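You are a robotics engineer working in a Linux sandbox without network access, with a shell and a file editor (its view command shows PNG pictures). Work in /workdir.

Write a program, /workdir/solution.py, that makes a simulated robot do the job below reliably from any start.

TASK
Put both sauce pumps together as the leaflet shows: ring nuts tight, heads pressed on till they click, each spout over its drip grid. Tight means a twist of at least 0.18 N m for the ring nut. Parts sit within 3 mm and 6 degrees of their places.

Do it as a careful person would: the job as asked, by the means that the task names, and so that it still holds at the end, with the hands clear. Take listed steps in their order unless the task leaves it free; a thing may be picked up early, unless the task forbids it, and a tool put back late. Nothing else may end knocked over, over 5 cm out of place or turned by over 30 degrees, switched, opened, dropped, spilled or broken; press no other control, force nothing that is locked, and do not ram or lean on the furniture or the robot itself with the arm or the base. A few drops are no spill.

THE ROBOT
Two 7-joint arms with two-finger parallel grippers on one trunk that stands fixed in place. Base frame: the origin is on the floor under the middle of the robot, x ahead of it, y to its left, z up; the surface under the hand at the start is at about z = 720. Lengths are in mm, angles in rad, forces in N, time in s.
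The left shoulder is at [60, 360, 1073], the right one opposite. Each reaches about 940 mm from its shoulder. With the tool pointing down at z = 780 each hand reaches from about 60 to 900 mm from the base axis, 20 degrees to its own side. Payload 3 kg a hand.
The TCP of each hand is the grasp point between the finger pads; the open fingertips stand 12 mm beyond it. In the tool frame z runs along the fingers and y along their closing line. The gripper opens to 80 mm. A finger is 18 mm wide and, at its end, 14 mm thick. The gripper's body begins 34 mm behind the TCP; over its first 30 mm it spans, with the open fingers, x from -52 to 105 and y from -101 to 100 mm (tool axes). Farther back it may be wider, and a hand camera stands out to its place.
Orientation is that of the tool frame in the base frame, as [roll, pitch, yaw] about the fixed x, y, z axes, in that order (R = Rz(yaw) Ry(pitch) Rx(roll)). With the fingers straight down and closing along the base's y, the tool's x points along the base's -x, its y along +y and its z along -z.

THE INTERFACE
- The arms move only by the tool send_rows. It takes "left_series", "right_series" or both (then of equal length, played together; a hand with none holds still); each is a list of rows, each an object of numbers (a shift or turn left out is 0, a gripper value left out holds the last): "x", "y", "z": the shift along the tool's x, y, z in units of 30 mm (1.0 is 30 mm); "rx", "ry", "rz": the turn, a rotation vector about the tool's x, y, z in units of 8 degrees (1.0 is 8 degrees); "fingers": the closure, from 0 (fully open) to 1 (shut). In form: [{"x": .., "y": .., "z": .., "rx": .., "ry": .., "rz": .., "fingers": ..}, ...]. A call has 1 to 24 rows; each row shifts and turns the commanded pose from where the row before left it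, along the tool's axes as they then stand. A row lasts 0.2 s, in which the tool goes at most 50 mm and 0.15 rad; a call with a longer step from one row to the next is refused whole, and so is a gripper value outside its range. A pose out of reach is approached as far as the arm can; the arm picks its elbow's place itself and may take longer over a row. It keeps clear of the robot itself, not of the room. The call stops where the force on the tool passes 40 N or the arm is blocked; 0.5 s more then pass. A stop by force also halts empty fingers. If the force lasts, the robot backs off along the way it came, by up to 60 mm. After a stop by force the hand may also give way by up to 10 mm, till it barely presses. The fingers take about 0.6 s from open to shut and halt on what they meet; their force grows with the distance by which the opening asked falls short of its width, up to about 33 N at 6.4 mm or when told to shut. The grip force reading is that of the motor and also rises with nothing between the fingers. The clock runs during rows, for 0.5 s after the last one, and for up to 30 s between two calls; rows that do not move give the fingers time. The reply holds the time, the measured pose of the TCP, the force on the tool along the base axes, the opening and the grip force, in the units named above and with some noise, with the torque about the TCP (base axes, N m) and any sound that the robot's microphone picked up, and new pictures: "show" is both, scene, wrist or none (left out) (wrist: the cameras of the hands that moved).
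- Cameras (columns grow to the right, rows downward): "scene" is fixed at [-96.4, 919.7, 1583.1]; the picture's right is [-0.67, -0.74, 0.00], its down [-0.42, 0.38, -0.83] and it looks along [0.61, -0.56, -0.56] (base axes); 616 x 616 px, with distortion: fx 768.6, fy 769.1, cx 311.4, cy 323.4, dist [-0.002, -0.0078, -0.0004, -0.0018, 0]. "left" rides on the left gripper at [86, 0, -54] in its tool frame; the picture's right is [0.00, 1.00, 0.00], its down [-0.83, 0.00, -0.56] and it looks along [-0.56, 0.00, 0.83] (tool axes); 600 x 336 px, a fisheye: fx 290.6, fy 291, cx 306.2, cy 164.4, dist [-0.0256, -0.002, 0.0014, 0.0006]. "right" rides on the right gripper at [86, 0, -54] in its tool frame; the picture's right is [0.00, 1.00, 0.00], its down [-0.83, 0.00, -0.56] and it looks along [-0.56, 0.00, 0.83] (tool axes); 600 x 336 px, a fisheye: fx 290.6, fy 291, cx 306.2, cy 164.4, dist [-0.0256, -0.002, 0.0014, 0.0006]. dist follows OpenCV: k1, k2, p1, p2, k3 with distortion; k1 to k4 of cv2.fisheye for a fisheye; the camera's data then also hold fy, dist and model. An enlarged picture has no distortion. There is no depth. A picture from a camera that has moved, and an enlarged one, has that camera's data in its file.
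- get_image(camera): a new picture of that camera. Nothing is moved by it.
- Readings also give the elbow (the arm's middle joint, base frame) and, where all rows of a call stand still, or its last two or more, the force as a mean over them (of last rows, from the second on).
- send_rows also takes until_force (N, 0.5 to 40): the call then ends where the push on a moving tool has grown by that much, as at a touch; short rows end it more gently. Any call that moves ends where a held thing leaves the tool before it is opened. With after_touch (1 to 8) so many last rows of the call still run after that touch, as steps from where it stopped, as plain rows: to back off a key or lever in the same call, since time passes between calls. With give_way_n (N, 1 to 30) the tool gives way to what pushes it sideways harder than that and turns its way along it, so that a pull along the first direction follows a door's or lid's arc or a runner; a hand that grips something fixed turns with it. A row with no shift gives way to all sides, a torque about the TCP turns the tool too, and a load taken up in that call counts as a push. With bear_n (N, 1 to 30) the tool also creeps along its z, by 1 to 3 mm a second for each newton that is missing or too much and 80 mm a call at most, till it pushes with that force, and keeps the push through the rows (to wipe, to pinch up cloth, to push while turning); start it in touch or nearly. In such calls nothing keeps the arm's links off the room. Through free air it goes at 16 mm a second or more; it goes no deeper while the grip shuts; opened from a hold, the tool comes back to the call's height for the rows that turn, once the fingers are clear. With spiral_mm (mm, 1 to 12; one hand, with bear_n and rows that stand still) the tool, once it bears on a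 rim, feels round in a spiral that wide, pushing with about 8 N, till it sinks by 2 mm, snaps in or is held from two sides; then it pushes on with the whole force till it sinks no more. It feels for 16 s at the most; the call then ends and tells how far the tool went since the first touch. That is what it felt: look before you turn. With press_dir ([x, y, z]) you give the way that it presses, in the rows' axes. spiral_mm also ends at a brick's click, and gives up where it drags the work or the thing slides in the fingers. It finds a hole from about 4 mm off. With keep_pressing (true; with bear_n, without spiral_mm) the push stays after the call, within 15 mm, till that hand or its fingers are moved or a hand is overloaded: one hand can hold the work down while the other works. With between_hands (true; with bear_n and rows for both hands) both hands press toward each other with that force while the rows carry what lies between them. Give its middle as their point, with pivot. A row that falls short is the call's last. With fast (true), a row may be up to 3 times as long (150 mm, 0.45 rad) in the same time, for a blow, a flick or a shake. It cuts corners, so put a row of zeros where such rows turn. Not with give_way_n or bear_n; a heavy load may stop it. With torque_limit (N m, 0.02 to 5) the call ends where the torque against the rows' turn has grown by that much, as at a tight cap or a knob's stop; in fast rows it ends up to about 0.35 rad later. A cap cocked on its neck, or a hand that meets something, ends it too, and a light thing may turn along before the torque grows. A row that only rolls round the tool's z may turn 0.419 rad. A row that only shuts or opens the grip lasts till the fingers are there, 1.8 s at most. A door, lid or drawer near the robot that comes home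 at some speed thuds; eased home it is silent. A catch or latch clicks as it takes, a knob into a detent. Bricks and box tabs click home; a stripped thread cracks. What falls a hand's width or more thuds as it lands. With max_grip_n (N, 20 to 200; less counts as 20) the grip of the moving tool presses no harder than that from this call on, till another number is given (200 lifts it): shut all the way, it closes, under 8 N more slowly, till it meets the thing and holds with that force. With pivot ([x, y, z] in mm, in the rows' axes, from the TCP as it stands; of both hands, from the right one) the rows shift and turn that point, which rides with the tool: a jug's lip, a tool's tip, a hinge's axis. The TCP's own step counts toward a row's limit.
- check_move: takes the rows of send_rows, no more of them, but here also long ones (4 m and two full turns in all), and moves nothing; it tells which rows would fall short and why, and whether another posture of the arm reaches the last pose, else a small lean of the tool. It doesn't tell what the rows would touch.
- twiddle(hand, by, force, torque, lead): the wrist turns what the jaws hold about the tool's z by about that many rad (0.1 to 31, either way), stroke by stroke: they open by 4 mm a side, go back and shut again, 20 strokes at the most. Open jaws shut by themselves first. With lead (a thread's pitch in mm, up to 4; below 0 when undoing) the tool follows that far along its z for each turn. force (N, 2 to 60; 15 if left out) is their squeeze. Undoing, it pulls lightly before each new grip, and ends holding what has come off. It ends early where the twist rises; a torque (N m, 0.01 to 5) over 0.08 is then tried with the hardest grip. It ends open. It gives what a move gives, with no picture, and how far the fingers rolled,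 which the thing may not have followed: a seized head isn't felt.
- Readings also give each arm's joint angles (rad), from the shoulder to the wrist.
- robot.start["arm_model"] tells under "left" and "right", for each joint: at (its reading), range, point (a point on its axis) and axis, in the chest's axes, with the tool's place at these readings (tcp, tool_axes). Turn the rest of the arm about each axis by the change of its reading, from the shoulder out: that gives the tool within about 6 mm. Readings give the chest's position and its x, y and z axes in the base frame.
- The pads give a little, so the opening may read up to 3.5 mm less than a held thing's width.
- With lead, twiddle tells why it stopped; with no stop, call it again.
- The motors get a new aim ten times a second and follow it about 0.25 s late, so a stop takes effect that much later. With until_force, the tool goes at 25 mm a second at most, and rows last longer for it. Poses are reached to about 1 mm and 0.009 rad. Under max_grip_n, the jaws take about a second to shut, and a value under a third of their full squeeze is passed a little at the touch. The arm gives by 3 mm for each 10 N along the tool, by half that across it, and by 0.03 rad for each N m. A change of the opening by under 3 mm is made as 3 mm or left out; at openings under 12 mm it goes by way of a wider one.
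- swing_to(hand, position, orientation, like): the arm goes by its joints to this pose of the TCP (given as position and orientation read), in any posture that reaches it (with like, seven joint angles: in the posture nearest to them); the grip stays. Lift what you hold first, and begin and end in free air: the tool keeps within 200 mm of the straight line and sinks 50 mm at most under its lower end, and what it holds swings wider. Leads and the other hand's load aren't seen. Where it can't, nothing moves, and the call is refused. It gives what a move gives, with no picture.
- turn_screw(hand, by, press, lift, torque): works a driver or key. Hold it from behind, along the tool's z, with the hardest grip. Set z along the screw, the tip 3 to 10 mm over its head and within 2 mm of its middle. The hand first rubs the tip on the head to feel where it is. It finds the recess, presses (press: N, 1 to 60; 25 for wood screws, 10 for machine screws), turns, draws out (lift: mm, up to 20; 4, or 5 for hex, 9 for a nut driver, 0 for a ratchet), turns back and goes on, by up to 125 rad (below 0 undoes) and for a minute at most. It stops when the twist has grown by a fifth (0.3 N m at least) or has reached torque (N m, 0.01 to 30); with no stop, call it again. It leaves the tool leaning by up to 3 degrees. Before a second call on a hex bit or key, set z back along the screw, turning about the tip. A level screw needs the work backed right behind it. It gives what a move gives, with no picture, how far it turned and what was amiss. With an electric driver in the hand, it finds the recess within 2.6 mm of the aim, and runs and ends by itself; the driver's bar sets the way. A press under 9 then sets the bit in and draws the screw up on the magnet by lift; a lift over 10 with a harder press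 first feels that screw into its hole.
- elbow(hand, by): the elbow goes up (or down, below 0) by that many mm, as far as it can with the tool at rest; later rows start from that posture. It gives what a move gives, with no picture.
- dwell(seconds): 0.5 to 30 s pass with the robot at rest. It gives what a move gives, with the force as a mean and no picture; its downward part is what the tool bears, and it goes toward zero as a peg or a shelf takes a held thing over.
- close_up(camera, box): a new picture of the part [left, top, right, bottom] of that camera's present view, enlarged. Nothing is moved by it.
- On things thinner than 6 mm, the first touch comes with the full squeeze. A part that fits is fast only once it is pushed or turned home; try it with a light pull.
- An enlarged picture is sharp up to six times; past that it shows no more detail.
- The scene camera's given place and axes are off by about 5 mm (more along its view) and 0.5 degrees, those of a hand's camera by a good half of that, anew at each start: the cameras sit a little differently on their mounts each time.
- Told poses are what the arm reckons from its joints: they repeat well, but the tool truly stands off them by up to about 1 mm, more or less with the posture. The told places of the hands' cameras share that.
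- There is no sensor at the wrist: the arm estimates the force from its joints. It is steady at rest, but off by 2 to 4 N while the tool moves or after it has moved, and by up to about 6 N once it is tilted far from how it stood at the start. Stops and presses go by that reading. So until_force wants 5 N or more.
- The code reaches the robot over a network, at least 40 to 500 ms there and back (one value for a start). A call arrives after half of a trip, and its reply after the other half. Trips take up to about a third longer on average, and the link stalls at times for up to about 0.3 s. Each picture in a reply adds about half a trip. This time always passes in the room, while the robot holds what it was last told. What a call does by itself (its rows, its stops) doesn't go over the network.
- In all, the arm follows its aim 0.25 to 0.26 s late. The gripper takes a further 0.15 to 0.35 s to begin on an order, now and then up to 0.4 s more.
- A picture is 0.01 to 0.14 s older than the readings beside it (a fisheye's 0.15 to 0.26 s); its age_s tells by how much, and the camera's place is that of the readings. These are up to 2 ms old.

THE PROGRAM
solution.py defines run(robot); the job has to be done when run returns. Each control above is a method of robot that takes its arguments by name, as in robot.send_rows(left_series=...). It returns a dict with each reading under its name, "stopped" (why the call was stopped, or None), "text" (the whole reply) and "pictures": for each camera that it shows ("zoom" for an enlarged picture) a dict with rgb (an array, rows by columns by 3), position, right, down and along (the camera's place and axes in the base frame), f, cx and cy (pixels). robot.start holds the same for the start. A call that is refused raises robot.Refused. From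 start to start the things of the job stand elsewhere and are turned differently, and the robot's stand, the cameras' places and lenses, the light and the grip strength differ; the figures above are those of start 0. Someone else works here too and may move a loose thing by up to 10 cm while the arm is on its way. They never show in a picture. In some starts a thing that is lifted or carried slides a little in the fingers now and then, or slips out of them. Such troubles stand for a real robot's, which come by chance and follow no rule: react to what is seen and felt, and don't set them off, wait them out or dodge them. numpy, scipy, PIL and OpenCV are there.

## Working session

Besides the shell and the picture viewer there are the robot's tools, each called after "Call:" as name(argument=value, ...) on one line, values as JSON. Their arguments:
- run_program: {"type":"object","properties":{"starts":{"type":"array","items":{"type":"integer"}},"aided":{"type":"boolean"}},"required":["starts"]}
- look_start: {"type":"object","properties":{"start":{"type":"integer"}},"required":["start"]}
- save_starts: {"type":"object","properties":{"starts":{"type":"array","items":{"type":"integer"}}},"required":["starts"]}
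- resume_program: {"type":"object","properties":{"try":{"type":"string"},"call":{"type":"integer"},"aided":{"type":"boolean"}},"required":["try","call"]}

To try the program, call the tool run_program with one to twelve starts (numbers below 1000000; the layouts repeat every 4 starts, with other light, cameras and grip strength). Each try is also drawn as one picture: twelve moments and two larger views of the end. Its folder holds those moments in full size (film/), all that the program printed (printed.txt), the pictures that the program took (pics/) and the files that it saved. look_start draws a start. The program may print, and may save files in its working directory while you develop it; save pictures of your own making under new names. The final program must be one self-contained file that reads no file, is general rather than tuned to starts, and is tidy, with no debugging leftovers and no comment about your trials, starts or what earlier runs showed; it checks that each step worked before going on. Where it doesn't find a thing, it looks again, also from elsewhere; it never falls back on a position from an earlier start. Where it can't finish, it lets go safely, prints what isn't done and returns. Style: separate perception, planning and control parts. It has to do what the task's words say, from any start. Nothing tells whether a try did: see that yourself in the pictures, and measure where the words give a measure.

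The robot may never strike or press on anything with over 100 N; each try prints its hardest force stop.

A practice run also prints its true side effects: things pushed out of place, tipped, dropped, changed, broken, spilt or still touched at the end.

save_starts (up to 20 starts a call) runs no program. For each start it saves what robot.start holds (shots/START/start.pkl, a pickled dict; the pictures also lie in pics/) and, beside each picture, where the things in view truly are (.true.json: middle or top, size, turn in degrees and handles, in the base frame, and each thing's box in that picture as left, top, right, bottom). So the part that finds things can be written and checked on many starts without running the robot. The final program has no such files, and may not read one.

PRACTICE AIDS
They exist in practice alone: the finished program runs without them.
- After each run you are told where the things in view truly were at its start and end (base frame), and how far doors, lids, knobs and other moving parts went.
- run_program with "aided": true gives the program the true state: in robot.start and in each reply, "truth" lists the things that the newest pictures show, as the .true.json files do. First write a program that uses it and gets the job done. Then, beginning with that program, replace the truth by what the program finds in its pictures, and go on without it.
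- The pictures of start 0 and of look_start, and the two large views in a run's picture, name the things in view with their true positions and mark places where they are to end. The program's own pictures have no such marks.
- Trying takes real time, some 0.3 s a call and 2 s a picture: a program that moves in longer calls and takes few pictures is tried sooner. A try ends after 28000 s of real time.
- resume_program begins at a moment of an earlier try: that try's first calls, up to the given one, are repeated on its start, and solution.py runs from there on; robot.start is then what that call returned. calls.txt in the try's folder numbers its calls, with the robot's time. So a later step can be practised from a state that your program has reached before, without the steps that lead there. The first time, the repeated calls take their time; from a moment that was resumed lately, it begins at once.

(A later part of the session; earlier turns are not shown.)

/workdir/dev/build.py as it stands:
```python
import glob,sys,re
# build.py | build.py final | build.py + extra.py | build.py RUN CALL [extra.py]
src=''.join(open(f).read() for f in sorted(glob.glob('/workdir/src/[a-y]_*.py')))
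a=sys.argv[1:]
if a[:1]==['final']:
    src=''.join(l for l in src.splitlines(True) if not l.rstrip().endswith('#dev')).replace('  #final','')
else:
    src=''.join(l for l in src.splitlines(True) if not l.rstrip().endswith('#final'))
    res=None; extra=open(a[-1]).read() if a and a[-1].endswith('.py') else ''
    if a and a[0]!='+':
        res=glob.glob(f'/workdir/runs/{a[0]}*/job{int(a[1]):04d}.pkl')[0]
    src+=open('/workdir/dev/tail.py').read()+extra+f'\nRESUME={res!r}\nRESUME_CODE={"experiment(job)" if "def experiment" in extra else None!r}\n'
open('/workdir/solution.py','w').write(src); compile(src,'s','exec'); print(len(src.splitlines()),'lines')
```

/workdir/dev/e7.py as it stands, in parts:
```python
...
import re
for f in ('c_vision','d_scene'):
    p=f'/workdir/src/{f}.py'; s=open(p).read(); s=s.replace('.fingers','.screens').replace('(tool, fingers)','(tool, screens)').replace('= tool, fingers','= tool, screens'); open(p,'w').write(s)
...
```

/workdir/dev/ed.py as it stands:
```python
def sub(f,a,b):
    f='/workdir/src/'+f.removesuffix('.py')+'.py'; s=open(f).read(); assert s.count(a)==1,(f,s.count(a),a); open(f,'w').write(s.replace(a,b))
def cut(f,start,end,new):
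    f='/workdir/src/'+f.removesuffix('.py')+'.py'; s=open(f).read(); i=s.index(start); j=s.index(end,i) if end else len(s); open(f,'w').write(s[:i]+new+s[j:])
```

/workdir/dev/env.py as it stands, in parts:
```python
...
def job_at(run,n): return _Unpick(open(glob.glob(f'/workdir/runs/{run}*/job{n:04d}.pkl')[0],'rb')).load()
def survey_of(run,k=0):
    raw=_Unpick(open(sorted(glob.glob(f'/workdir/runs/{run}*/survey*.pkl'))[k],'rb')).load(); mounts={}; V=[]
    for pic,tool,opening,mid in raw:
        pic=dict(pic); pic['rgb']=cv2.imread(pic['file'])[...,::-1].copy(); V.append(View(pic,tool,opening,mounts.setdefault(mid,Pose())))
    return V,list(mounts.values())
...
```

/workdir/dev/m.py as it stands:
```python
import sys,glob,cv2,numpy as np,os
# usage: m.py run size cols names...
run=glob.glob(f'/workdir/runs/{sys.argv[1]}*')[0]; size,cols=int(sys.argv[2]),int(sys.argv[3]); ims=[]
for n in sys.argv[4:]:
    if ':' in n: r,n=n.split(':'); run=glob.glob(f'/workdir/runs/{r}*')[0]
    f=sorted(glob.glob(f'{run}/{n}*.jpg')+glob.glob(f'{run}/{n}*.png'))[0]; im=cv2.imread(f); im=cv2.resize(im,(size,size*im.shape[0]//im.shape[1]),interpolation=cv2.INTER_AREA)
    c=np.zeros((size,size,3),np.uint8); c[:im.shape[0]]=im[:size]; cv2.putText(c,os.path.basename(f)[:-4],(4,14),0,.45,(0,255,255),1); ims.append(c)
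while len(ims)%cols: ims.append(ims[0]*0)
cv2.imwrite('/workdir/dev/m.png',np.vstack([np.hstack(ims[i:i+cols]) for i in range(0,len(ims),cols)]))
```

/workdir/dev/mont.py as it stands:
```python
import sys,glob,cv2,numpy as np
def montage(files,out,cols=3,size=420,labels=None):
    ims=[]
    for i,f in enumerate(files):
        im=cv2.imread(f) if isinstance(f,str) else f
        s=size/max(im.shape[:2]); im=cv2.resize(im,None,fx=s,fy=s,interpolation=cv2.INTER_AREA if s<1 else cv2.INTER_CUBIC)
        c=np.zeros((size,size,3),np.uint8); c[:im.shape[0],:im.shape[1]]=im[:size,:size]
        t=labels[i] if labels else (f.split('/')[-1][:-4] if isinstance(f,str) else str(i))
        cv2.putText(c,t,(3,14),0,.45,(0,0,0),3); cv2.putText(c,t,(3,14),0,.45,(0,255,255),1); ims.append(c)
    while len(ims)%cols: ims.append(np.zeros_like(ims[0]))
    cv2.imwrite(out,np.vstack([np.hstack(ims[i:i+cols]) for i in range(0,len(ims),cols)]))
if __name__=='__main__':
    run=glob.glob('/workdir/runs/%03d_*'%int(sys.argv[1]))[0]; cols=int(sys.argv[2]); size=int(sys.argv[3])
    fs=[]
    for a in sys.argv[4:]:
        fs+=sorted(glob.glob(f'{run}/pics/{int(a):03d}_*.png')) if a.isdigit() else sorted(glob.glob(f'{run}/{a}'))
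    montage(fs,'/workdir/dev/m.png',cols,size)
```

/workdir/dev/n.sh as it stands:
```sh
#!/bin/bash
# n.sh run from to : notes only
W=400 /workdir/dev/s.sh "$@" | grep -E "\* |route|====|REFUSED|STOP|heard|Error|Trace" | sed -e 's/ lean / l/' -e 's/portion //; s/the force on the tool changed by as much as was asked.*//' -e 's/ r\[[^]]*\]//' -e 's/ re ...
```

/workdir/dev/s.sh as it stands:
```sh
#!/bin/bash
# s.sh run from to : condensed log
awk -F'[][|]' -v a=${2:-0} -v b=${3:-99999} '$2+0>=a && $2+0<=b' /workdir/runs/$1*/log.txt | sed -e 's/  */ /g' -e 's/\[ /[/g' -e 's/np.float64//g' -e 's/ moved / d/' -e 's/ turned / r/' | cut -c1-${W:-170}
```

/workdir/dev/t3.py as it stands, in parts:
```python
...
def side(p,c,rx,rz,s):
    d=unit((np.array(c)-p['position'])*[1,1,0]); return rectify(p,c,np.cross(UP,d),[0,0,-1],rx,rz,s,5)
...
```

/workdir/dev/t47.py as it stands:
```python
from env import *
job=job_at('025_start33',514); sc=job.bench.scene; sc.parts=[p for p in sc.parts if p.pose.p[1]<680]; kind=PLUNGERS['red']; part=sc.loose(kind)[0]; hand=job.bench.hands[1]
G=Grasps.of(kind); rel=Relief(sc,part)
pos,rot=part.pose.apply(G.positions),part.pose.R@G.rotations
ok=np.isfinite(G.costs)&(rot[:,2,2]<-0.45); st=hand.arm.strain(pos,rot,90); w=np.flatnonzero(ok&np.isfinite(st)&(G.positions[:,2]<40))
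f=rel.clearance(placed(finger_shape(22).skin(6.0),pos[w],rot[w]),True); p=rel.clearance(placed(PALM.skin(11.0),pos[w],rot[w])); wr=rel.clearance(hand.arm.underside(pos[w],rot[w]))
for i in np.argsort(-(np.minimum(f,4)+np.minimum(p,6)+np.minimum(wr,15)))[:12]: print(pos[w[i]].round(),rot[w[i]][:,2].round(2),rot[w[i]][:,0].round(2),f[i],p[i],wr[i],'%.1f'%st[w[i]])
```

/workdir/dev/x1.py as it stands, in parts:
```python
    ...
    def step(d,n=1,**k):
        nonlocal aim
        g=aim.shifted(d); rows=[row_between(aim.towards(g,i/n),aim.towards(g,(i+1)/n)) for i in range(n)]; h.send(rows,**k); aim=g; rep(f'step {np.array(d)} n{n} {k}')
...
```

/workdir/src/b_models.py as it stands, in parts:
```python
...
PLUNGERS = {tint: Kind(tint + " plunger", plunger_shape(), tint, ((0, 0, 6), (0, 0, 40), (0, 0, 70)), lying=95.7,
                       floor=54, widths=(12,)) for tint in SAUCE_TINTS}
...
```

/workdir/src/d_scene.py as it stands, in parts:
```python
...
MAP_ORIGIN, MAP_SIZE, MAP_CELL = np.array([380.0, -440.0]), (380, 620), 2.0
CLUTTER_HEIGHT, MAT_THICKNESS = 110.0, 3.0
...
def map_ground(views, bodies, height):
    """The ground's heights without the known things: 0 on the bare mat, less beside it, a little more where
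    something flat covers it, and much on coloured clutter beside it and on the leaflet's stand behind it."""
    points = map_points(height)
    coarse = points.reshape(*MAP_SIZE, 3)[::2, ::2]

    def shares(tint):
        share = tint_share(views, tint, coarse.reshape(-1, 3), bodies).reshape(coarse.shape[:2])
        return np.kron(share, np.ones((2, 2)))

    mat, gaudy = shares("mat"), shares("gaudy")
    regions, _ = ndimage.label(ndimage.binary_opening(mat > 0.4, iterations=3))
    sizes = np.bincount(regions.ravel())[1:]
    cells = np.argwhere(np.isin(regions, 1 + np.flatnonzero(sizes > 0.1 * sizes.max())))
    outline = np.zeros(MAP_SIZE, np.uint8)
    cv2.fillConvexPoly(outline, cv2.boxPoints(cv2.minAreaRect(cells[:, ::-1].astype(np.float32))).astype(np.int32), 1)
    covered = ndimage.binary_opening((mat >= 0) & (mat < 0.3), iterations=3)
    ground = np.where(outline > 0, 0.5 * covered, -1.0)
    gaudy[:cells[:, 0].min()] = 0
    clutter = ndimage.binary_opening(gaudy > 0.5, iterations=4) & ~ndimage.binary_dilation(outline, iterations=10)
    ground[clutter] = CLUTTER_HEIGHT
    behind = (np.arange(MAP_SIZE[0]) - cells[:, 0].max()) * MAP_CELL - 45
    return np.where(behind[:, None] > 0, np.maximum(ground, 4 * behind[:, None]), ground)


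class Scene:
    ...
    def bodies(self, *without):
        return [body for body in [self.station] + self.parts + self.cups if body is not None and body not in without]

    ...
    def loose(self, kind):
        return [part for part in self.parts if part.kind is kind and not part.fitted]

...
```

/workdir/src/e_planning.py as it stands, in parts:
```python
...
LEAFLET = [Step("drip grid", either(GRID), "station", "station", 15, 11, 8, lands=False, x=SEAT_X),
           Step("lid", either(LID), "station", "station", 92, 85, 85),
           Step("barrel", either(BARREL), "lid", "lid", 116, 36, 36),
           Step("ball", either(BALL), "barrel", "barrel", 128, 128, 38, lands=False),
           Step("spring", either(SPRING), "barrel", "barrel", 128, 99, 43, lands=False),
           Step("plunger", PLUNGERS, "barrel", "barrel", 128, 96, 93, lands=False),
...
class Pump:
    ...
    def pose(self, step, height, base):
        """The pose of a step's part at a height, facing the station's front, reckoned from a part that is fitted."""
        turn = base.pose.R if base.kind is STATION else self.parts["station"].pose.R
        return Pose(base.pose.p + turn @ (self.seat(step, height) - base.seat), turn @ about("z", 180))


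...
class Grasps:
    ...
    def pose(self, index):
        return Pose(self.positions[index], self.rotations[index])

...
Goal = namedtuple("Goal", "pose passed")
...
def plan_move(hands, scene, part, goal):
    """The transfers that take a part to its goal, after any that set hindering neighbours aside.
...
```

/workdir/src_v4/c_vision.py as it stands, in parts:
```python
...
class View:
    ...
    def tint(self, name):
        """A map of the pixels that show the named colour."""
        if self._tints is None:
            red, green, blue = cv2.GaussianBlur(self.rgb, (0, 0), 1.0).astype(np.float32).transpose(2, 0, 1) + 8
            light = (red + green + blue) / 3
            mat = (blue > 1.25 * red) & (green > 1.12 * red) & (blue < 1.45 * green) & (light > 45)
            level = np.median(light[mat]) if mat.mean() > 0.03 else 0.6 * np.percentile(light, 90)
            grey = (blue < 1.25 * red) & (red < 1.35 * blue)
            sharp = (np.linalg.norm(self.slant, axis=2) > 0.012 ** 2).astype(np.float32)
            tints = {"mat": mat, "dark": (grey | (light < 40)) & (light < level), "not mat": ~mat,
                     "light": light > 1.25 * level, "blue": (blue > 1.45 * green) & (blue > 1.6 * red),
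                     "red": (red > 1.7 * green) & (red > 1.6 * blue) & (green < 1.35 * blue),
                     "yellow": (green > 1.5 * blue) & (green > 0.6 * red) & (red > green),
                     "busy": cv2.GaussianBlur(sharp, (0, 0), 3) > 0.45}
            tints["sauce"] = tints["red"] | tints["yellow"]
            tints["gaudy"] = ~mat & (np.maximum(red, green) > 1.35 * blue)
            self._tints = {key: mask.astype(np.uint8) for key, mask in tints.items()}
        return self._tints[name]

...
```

View /workdir/dev/m.png

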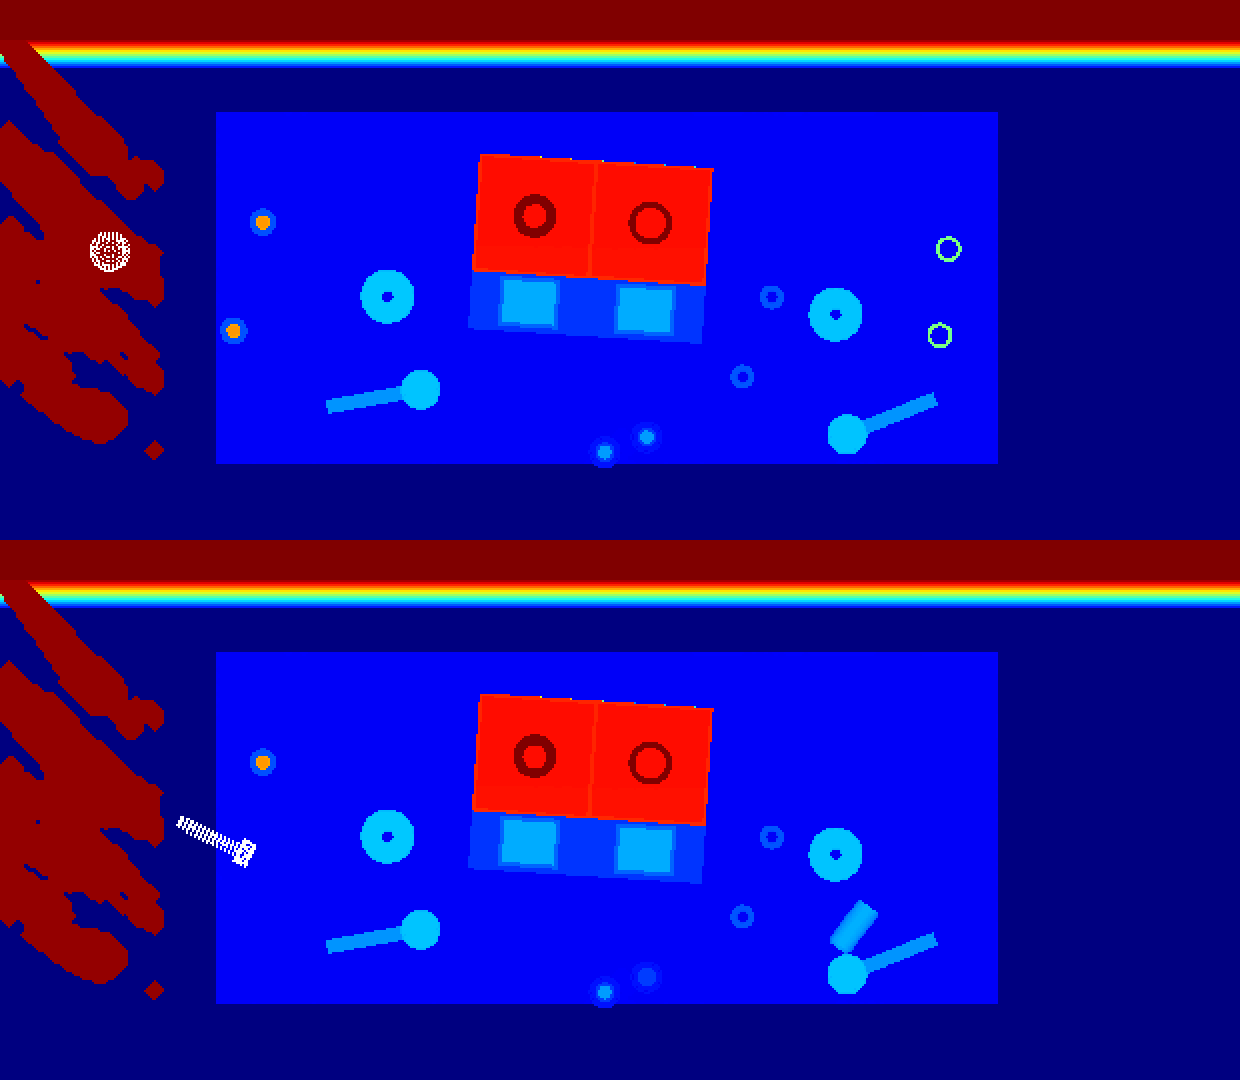

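```bash
cd /workdir/dev; sed -i 's/rel=Relief(sc,part)/rel=Relief(sc,part,*sc.loose(PLUNGERS["yellow"]))/' t47.py; python3 t47.py | head -6; ls ../runs/025_start33/p00[0-3]*; python3 m.py 025_start33 700 2 p0514 $(ls ../runs/025_start33/ | grep -E "^p00[0-3]" | sed -n 8p | cut -c1-5)
```

```text
[735. 574. 744.] [-0.15 -0.32 -0.94] [-0.41 -0.84  0.35] 35.0 0.0 48.0 0.5
[735. 574. 741.] [-0.15 -0.32 -0.94] [-0.41 -0.84  0.35] 35.0 0.0 46.0 0.5
[734. 571. 741.] [-0.04 -0.09 -1.  ] [-0.43 -0.9   0.1 ] 45.0 0.0 56.0 0.2
[734. 571. 738.] [-0.04 -0.09 -1.  ] [-0.43 -0.9   0.1 ] 45.0 0.0 52.0 0.2
[734. 572. 744.] [-0.04 -0.09 -1.  ] [-0.43 -0.9   0.1 ] 45.0 0.0 58.0 0.2
[737. 573. 744.] [-0.3  -0.24 -0.92] [-0.37 -0.86  0.35] 34.0 0.0 60.0 6.8
../runs/025_start33/p0004_zoom.jpg
../runs/025_start33/p0008_zoom.jpg
../runs/025_start33/p0011_zoom.jpg
../runs/025_start33/p0016_zoom.jpg
../runs/025_start33/p0019_zoom.jpg
../runs/025_start33/p0022_zoom.jpg
../runs/025_start33/p0025_zoom.jpg
../runs/025_start33/p0028_zoom.jpg
../runs/025_start33/p0032_zoom.jpg
../runs/025_start33/p0036_zoom.jpg
```

View /workdir/dev/m.png

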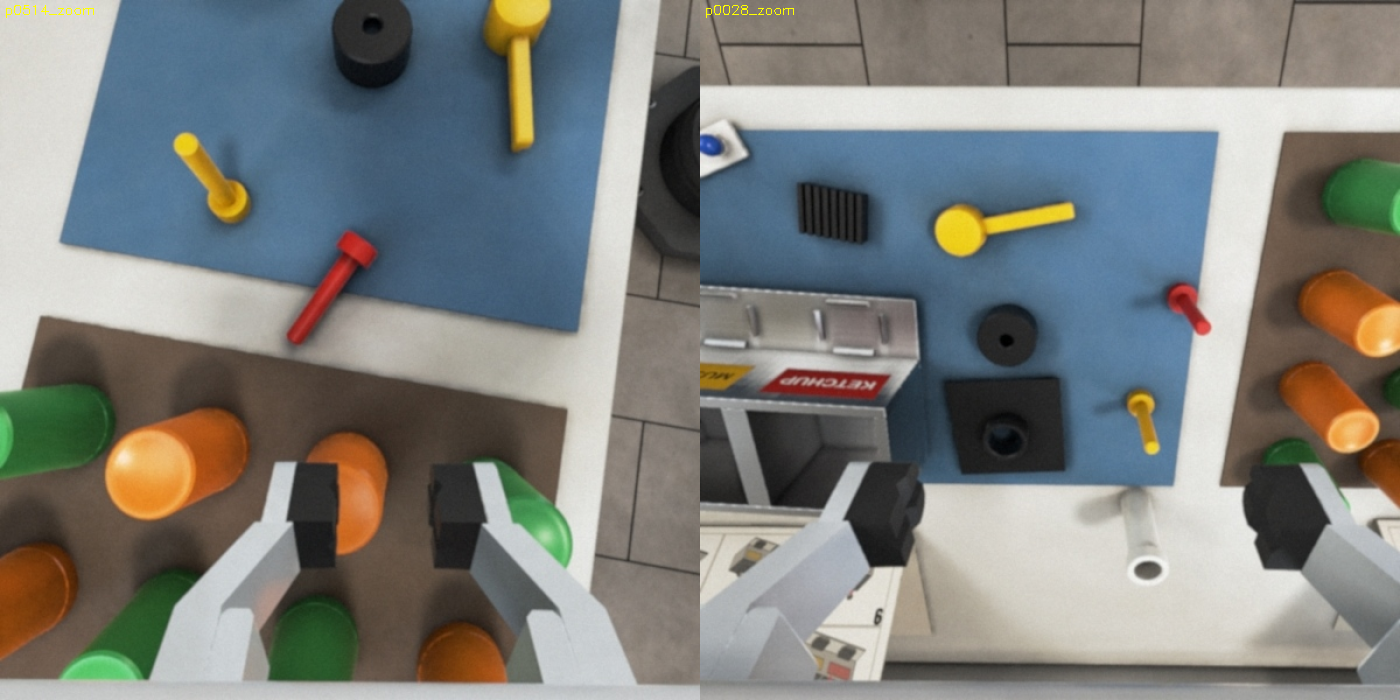

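```bash
cd /workdir/dev; cat > t48.py <<'E'
from env import *
ims=[];maps=[]
for run in ('025_start36','025_start33','025_start38','025_start35','021_start28','021_start29','021_start30','021_start31'):
    V,m=survey_of(run); v=V[-1]
    red,green,blue=cv2.GaussianBlur(v.rgb,(0,0),1.0).astype(np.float32).transpose(2,0,1)+8
    new=(green>1.25*np.maximum(red,blue))|(red>2.2*blue)
    im=v.rgb[...,::-1].copy(); a=im.copy(); a[v.tint('gaudy')>0]=(255,255,255); a[new]=(0,0,0)
    ims.append(np.vstack([cv2.resize(x,(220,220)) for x in (im,a)]))
cv2.imwrite('m.png',np.hstack(ims))
E
python3 t48.py
```

```text
(no output)
```

View /workdir/dev/m.png

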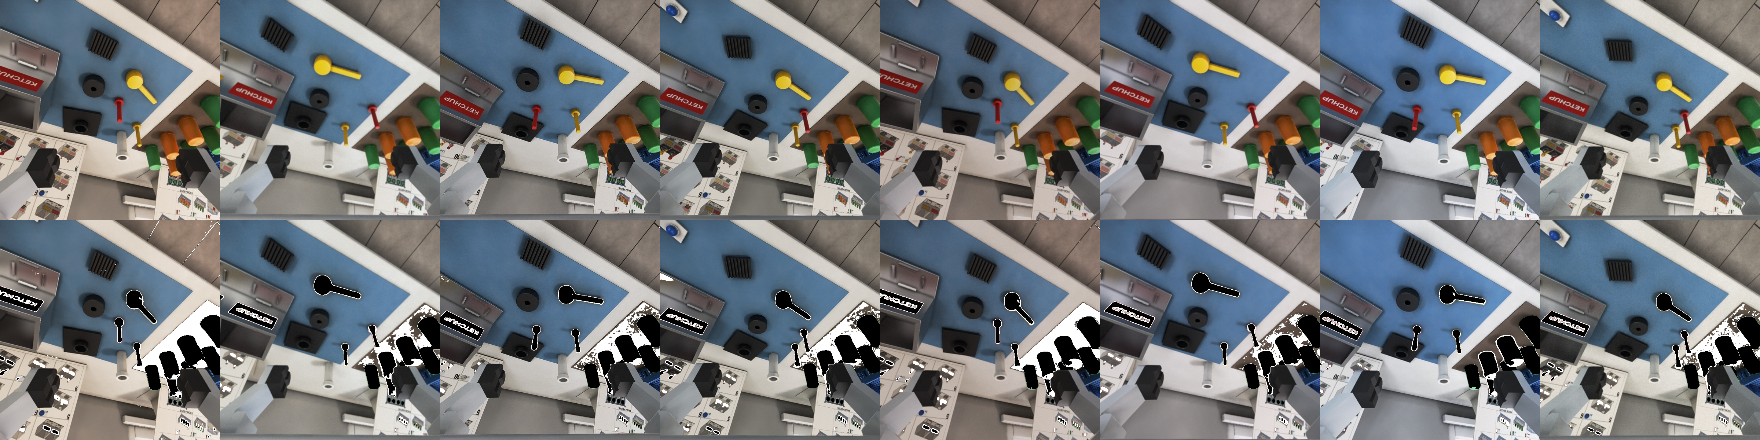

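```bash
cd /workdir/dev; cat > e11.py <<'E'
from ed import *
sub('c_vision','tints["gaudy"] = ~mat & (np.maximum(red, green) > 1.35 * blue)','tints["gaudy"] = (green > 1.25 * np.maximum(red, blue)) | (red > 2.2 * blue)')
sub('d_scene','''    ground[clutter] = CLUTTER_HEIGHT''','''    ground[ndimage.binary_dilation(clutter, iterations=4)] = CLUTTER_HEIGHT''')
E
python3 e11.py; cat > t49.py <<'E'
from env import *
job=job_at('025_start33',514); sc=job.bench.scene; sc.parts=[p for p in sc.parts if p.pose.p[1]<680]
V,m=survey_of('025_start33'); j0=job_at('025_start33',32); sc.ground=map_ground(V,j0.bench.scene.bodies(),sc.height)
part=sc.loose(PLUNGERS['red'])[0]; pump=job.pumps[0]; step=LEAFLET[5]; t=time.time()
print('clutter from y',(np.argwhere(sc.ground[:270]>100)*2+MAP_ORIGIN).min(0))
route=plan_move(job.bench.hands,sc,part,Goal(pump.pose(step,step.stop,pump.parts['barrel']),[]))
print([(T.part.kind.name[-6:],T.hand.side[0],round(T.cost,1),T.grasp.p.round(),T.goal.p.round(),round(T.goal.lean)) for T in route],time.time()-t)
E
python3 t49.py; cd ..; python3 dev/build.py 025_start36 1034
```

```text
clutter from y [592. 664.]
[('lunger', 'l', np.float64(3.1), array([-3., -2., 69.]), array([808.,   0., 723.]), 0), ('lunger', 'l', np.float64(20.5), array([-10.,   2.,  27.]), array([ 762., -155.,  737.]), 96), ('lunger', 'l', np.float64(17.8), array([-10.,  -0.,  68.]), array([822., 264., 819.]), 0)] 11.3593270778656
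2375 lines
```

Call:
resume_program(try="025_start36", call=1034)

```text
start 36: the program ran to its end; ended at 1695 s after 78 calls; force stops 2, the hardest at 40 N; side effects: none; picture: runs/026_start36/film.png
truly, at the start (base frame, mm): sauce station middle [767.0, 184.0, 769.0], turned -87.0 degrees; drip grid middle [618.0, 369.0, 730.0], turned -89.0 degrees; pump lid middle [864.0, 407.0, 738.0], turned -76.0 degrees; pump barrel middle [858.0, 547.0, 769.0], turned -106.0 degrees; valve ball middle [590.0, 227.0, 738.0], turned -100.0 degrees; spring middle [775.0, -67.0, 748.0], turned -104.0 degrees; plunger middle [733.0, 469.0, 762.0], turned -91.0 degrees; portion collar middle [755.0, 16.0, 729.0], turned -83.0 degrees; drip grid middle [617.0, 45.0, 730.0], turned -71.0 degrees; pump lid middle [866.0, -31.0, 738.0], turned -95.0 degrees; pump barrel middle [853.0, -172.0, 769.0], turned -101.0 degrees; valve ball middle [582.0, 184.0, 738.0], turned -100.0 degrees; spring middle [711.0, -128.0, 748.0], turned -108.0 degrees; plunger middle [796.0, 568.0, 762.0], turned -99.0 degrees; portion collar middle [715.0, 33.0, 729.0], turned -85.0 degrees; ring nut middle [714.0, 388.0, 736.0], turned -116.0 degrees
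truly, at the end (base frame, mm): sauce station middle [767.0, 184.0, 769.0], turned -87.0 degrees; drip grid middle [711.0, 124.0, 738.0], turned -87.0 degrees; pump lid middle [793.0, 244.0, 823.0], turned -87.0 degrees; pump barrel middle [793.0, 244.0, 805.0], turned -147.0 degrees; valve ball middle [799.0, 127.0, 769.0], turned 43.0 degrees; spring middle [794.0, 243.0, 791.0], turned -119.0 degrees; plunger middle [792.0, 244.0, 856.0], turned -127.0 degrees; portion collar middle [792.0, 244.0, 861.0], turned -126.0 degrees; drip grid middle [705.0, 239.0, 738.0], turned -87.0 degrees; pump lid middle [799.0, 127.0, 823.0], turned -88.0 degrees; pump barrel middle [799.0, 127.0, 805.0], turned 108.0 degrees; valve ball middle [793.0, 244.0, 769.0], turned -13.0 degrees; spring middle [801.0, 127.0, 791.0], turned 137.0 degrees; plunger middle [799.0, 127.0, 856.0], turned 162.0 degrees; portion collar middle [799.0, 127.0, 861.0], turned -172.0 degrees; ring nut middle [793.0, 244.0, 842.0], turned 75.0 degrees
```

```bash
cd /workdir; dev/n.sh 026_start36 0 9999; cat runs/026_start36/printed.txt | head -5
```

```text
[1034|0] ==== checkpoint 16 call 1034
[1034|0] route red head left cost 0.8 tilt 5 yaw -40->-7 to [793. 243. 888.]
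[1040|1594] * confirm red head 0.82 at [588.9 -82.3 722.7] d[-4.4 3.8 0. ] l0.0 o1040_1
[1045|1600] * confirm red head 0.78 at [594.8 -87.1 726.4] d[5.9 -4.8 3.8] l19.0 o1045_2
[1050|1608] * carry 23 [59. 57. 52. 48. 44. 116. 191. 241.]
[1053|1614] * in hand red head 0.66 at [790.1 243.3 966.9] d[-2.1 0.5 2.2] l3.8 o1053_3
[1053|1614] * guide red plunger 0.69 at [793.5 243.9 815.8] d[0.2 0.5 0.1] l0.0 o1053_4
[1057|1618] * in hand red head 0.72 at [793.4 244. 932. ] d[0.1 0.1 0.1] l0.2 o1057_5
[1057|1618] * guide red plunger 0.65 at [793.9 244.2 816. ] d[0.3 0.3 0.2] l0.0 o1057_6
[1060|1621] * in hand red head 0.73 at [793.5 244. 902.1] d[0.1 0. -0. ] l0.2 o1060_7
[1060|1621] * guide red plunger 0.46 at [793.9 244. 815.8] d[0. -0.2 0. ] l0.0 o1060_8
[1064|1627] send_ l 14 {'until_force': 7.0} [794.9 243.7 906. ] F [-0.1 -0.6 1.1] M [0.13 -0.01 0.13] w 37.4 STOP:stopped in row 1
[1064|1627] * lowered head True short 2.0 [-0.1 -0.6 1.1]
[1068|1634] send_ l 5 {'bear_n': 24, 'press_dir': [0.1563558122752478, 0.003548459172499893, 0.9876944205599464]} [795.7 243.3 897
[1068|1634] * clicked True -10.152857010916136
[1075|1642] * datum ring nut 0.81 at [793.4 244.1 828.9] d[1.2 0.4 -0.3] l0.0 o1075_9
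[1075|1642] * review red head 0.84 at [792.3 244.1 881.3] d[-1. 0.1 1.4] l0.9 o1075_0
[1075|1642] * offset [-1.4 0.2 1.4] across 0.1 along -2.0 yaw -0.5 l0.9
[1075|1642] ==== checkpoint 17 call 1075
[1075|1642] route yellow head left cost 1.9 tilt 10 yaw -90->23 to [799. 128. 888.]
[1080|1651] * confirm yellow head 0.90 at [652.2 464.9 722.7] d[0. -1.1 0. ] l0.0 o1080_1
[1084|1655] * confirm yellow head 0.95 at [652.5 465. 722.7] d[0.3 0.1 0. ] l0.0 o1084_2
[1088|1661] * carry 24 [30. 30. 50. 125. 189. 197. 178. 241.]
[1091|1668] * in hand yellow head 0.59 at [801.2 128.3 963.9] d[0.4 0.3 0.4] l0.4 o1091_3
[1091|1668] * guide yellow plunger 0.73 at [800. 128.1 816. ] d[1.1 0.4 0.3] l0.0 o1091_4
[1095|1672] * in hand yellow head 0.64 at [801. 127.8 930.3] d[0.3 0. -0.3] l0.0 o1095_5
[1095|1672] * guide yellow plunger 0.67 at [800.1 128.2 815.8] d[0.1 0. 0.1] l0.0 o1095_6
[1099|1675] * in hand yellow head 0.63 at [800.6 128.7 900.8] d[0.1 0. -0.1] l0.1 o1099_7
[1099|1675] * guide yellow plunger 0.42 at [800. 128.3 815.6] d[-0. 0.1 -0.1] l0.0 o1099_8
[1102|1681] send_ l 14 {'until_force': 7.0} [799.4 127.4 907.1] F [0.2 -0.2 -0.6] M [0.12 -0.17 0.14] w 37.1 STOP:stopped in row 1
[1102|1681] * lowered head True short 0.5 [0.2 -0.2 -0.6]
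[1106|1688] send_ l 5 {'bear_n': 24, 'press_dir': [0.17509277691431824, -0.007475289986128966, 0.9845235596531225]} [800.1 127.2 8
[1106|1688] * clicked True -7.181135501203244
[1112|1695] * datum ring nut 0.71 at [799.9 128. 828.9] d[2.5 0.4 -0.3] l0.0 o1112_9
[1112|1695] * review yellow head 0.87 at [799.9 128.1 880.7] d[0. 0.2 0.8] l0.6 o1112_0
[1112|1695] * offset [-0.1 0.4 0.8] across 0.8 along -0.5 yaw 0.6 l0.6
[1112|1695] ==== checkpoint 18 call 1112
```

View /workdir/runs/026_start36/film.png

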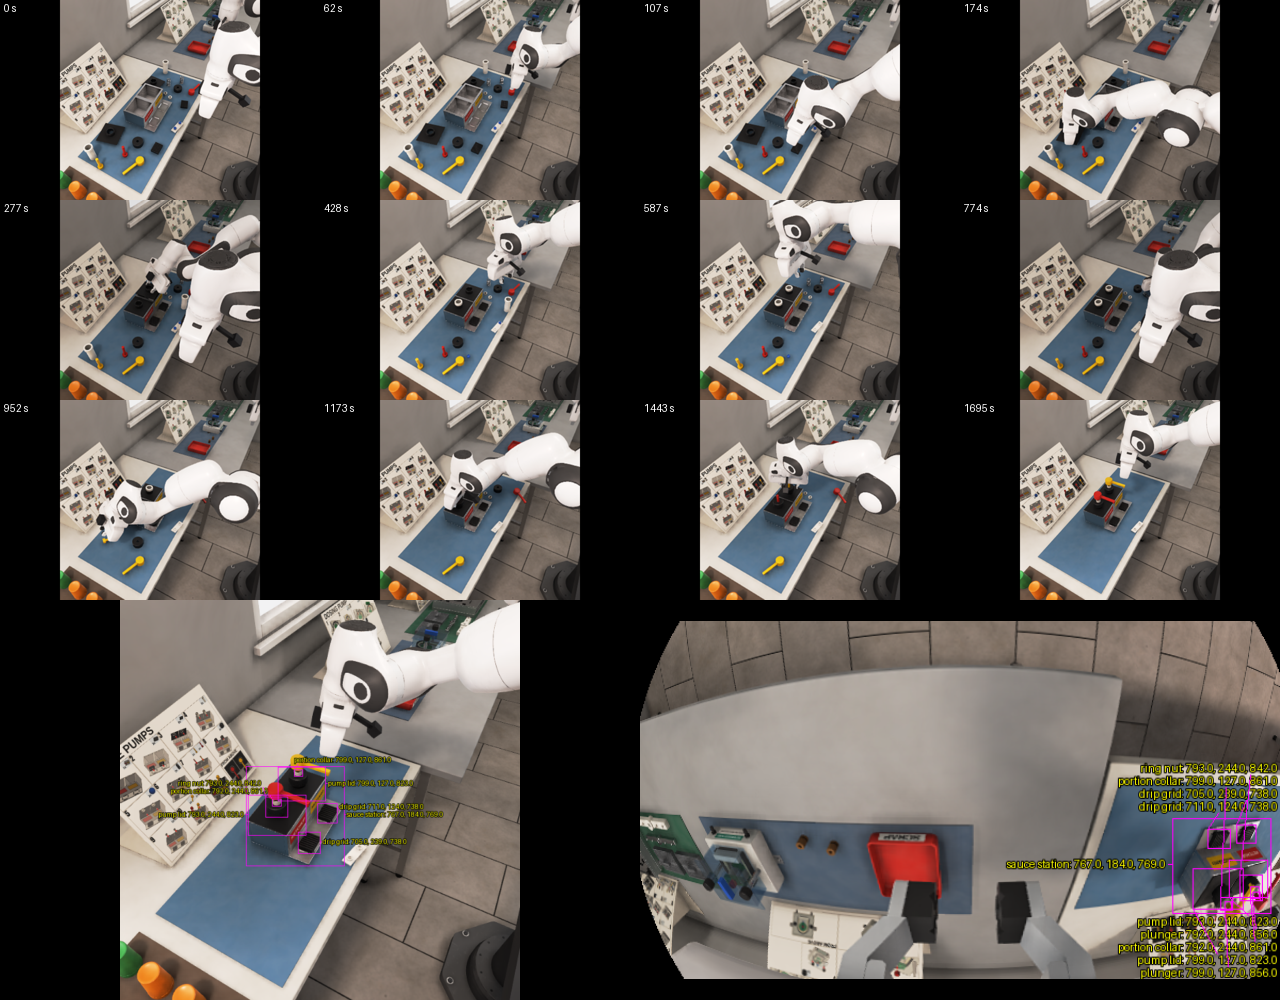

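```bash
cd /workdir; python3 dev/build.py; df -h /workdir | tail -1; du -sh runs
```

```text
2375 lines
/dev/vda        252G  4.5G   77G   6% /
3.1G	runs
```

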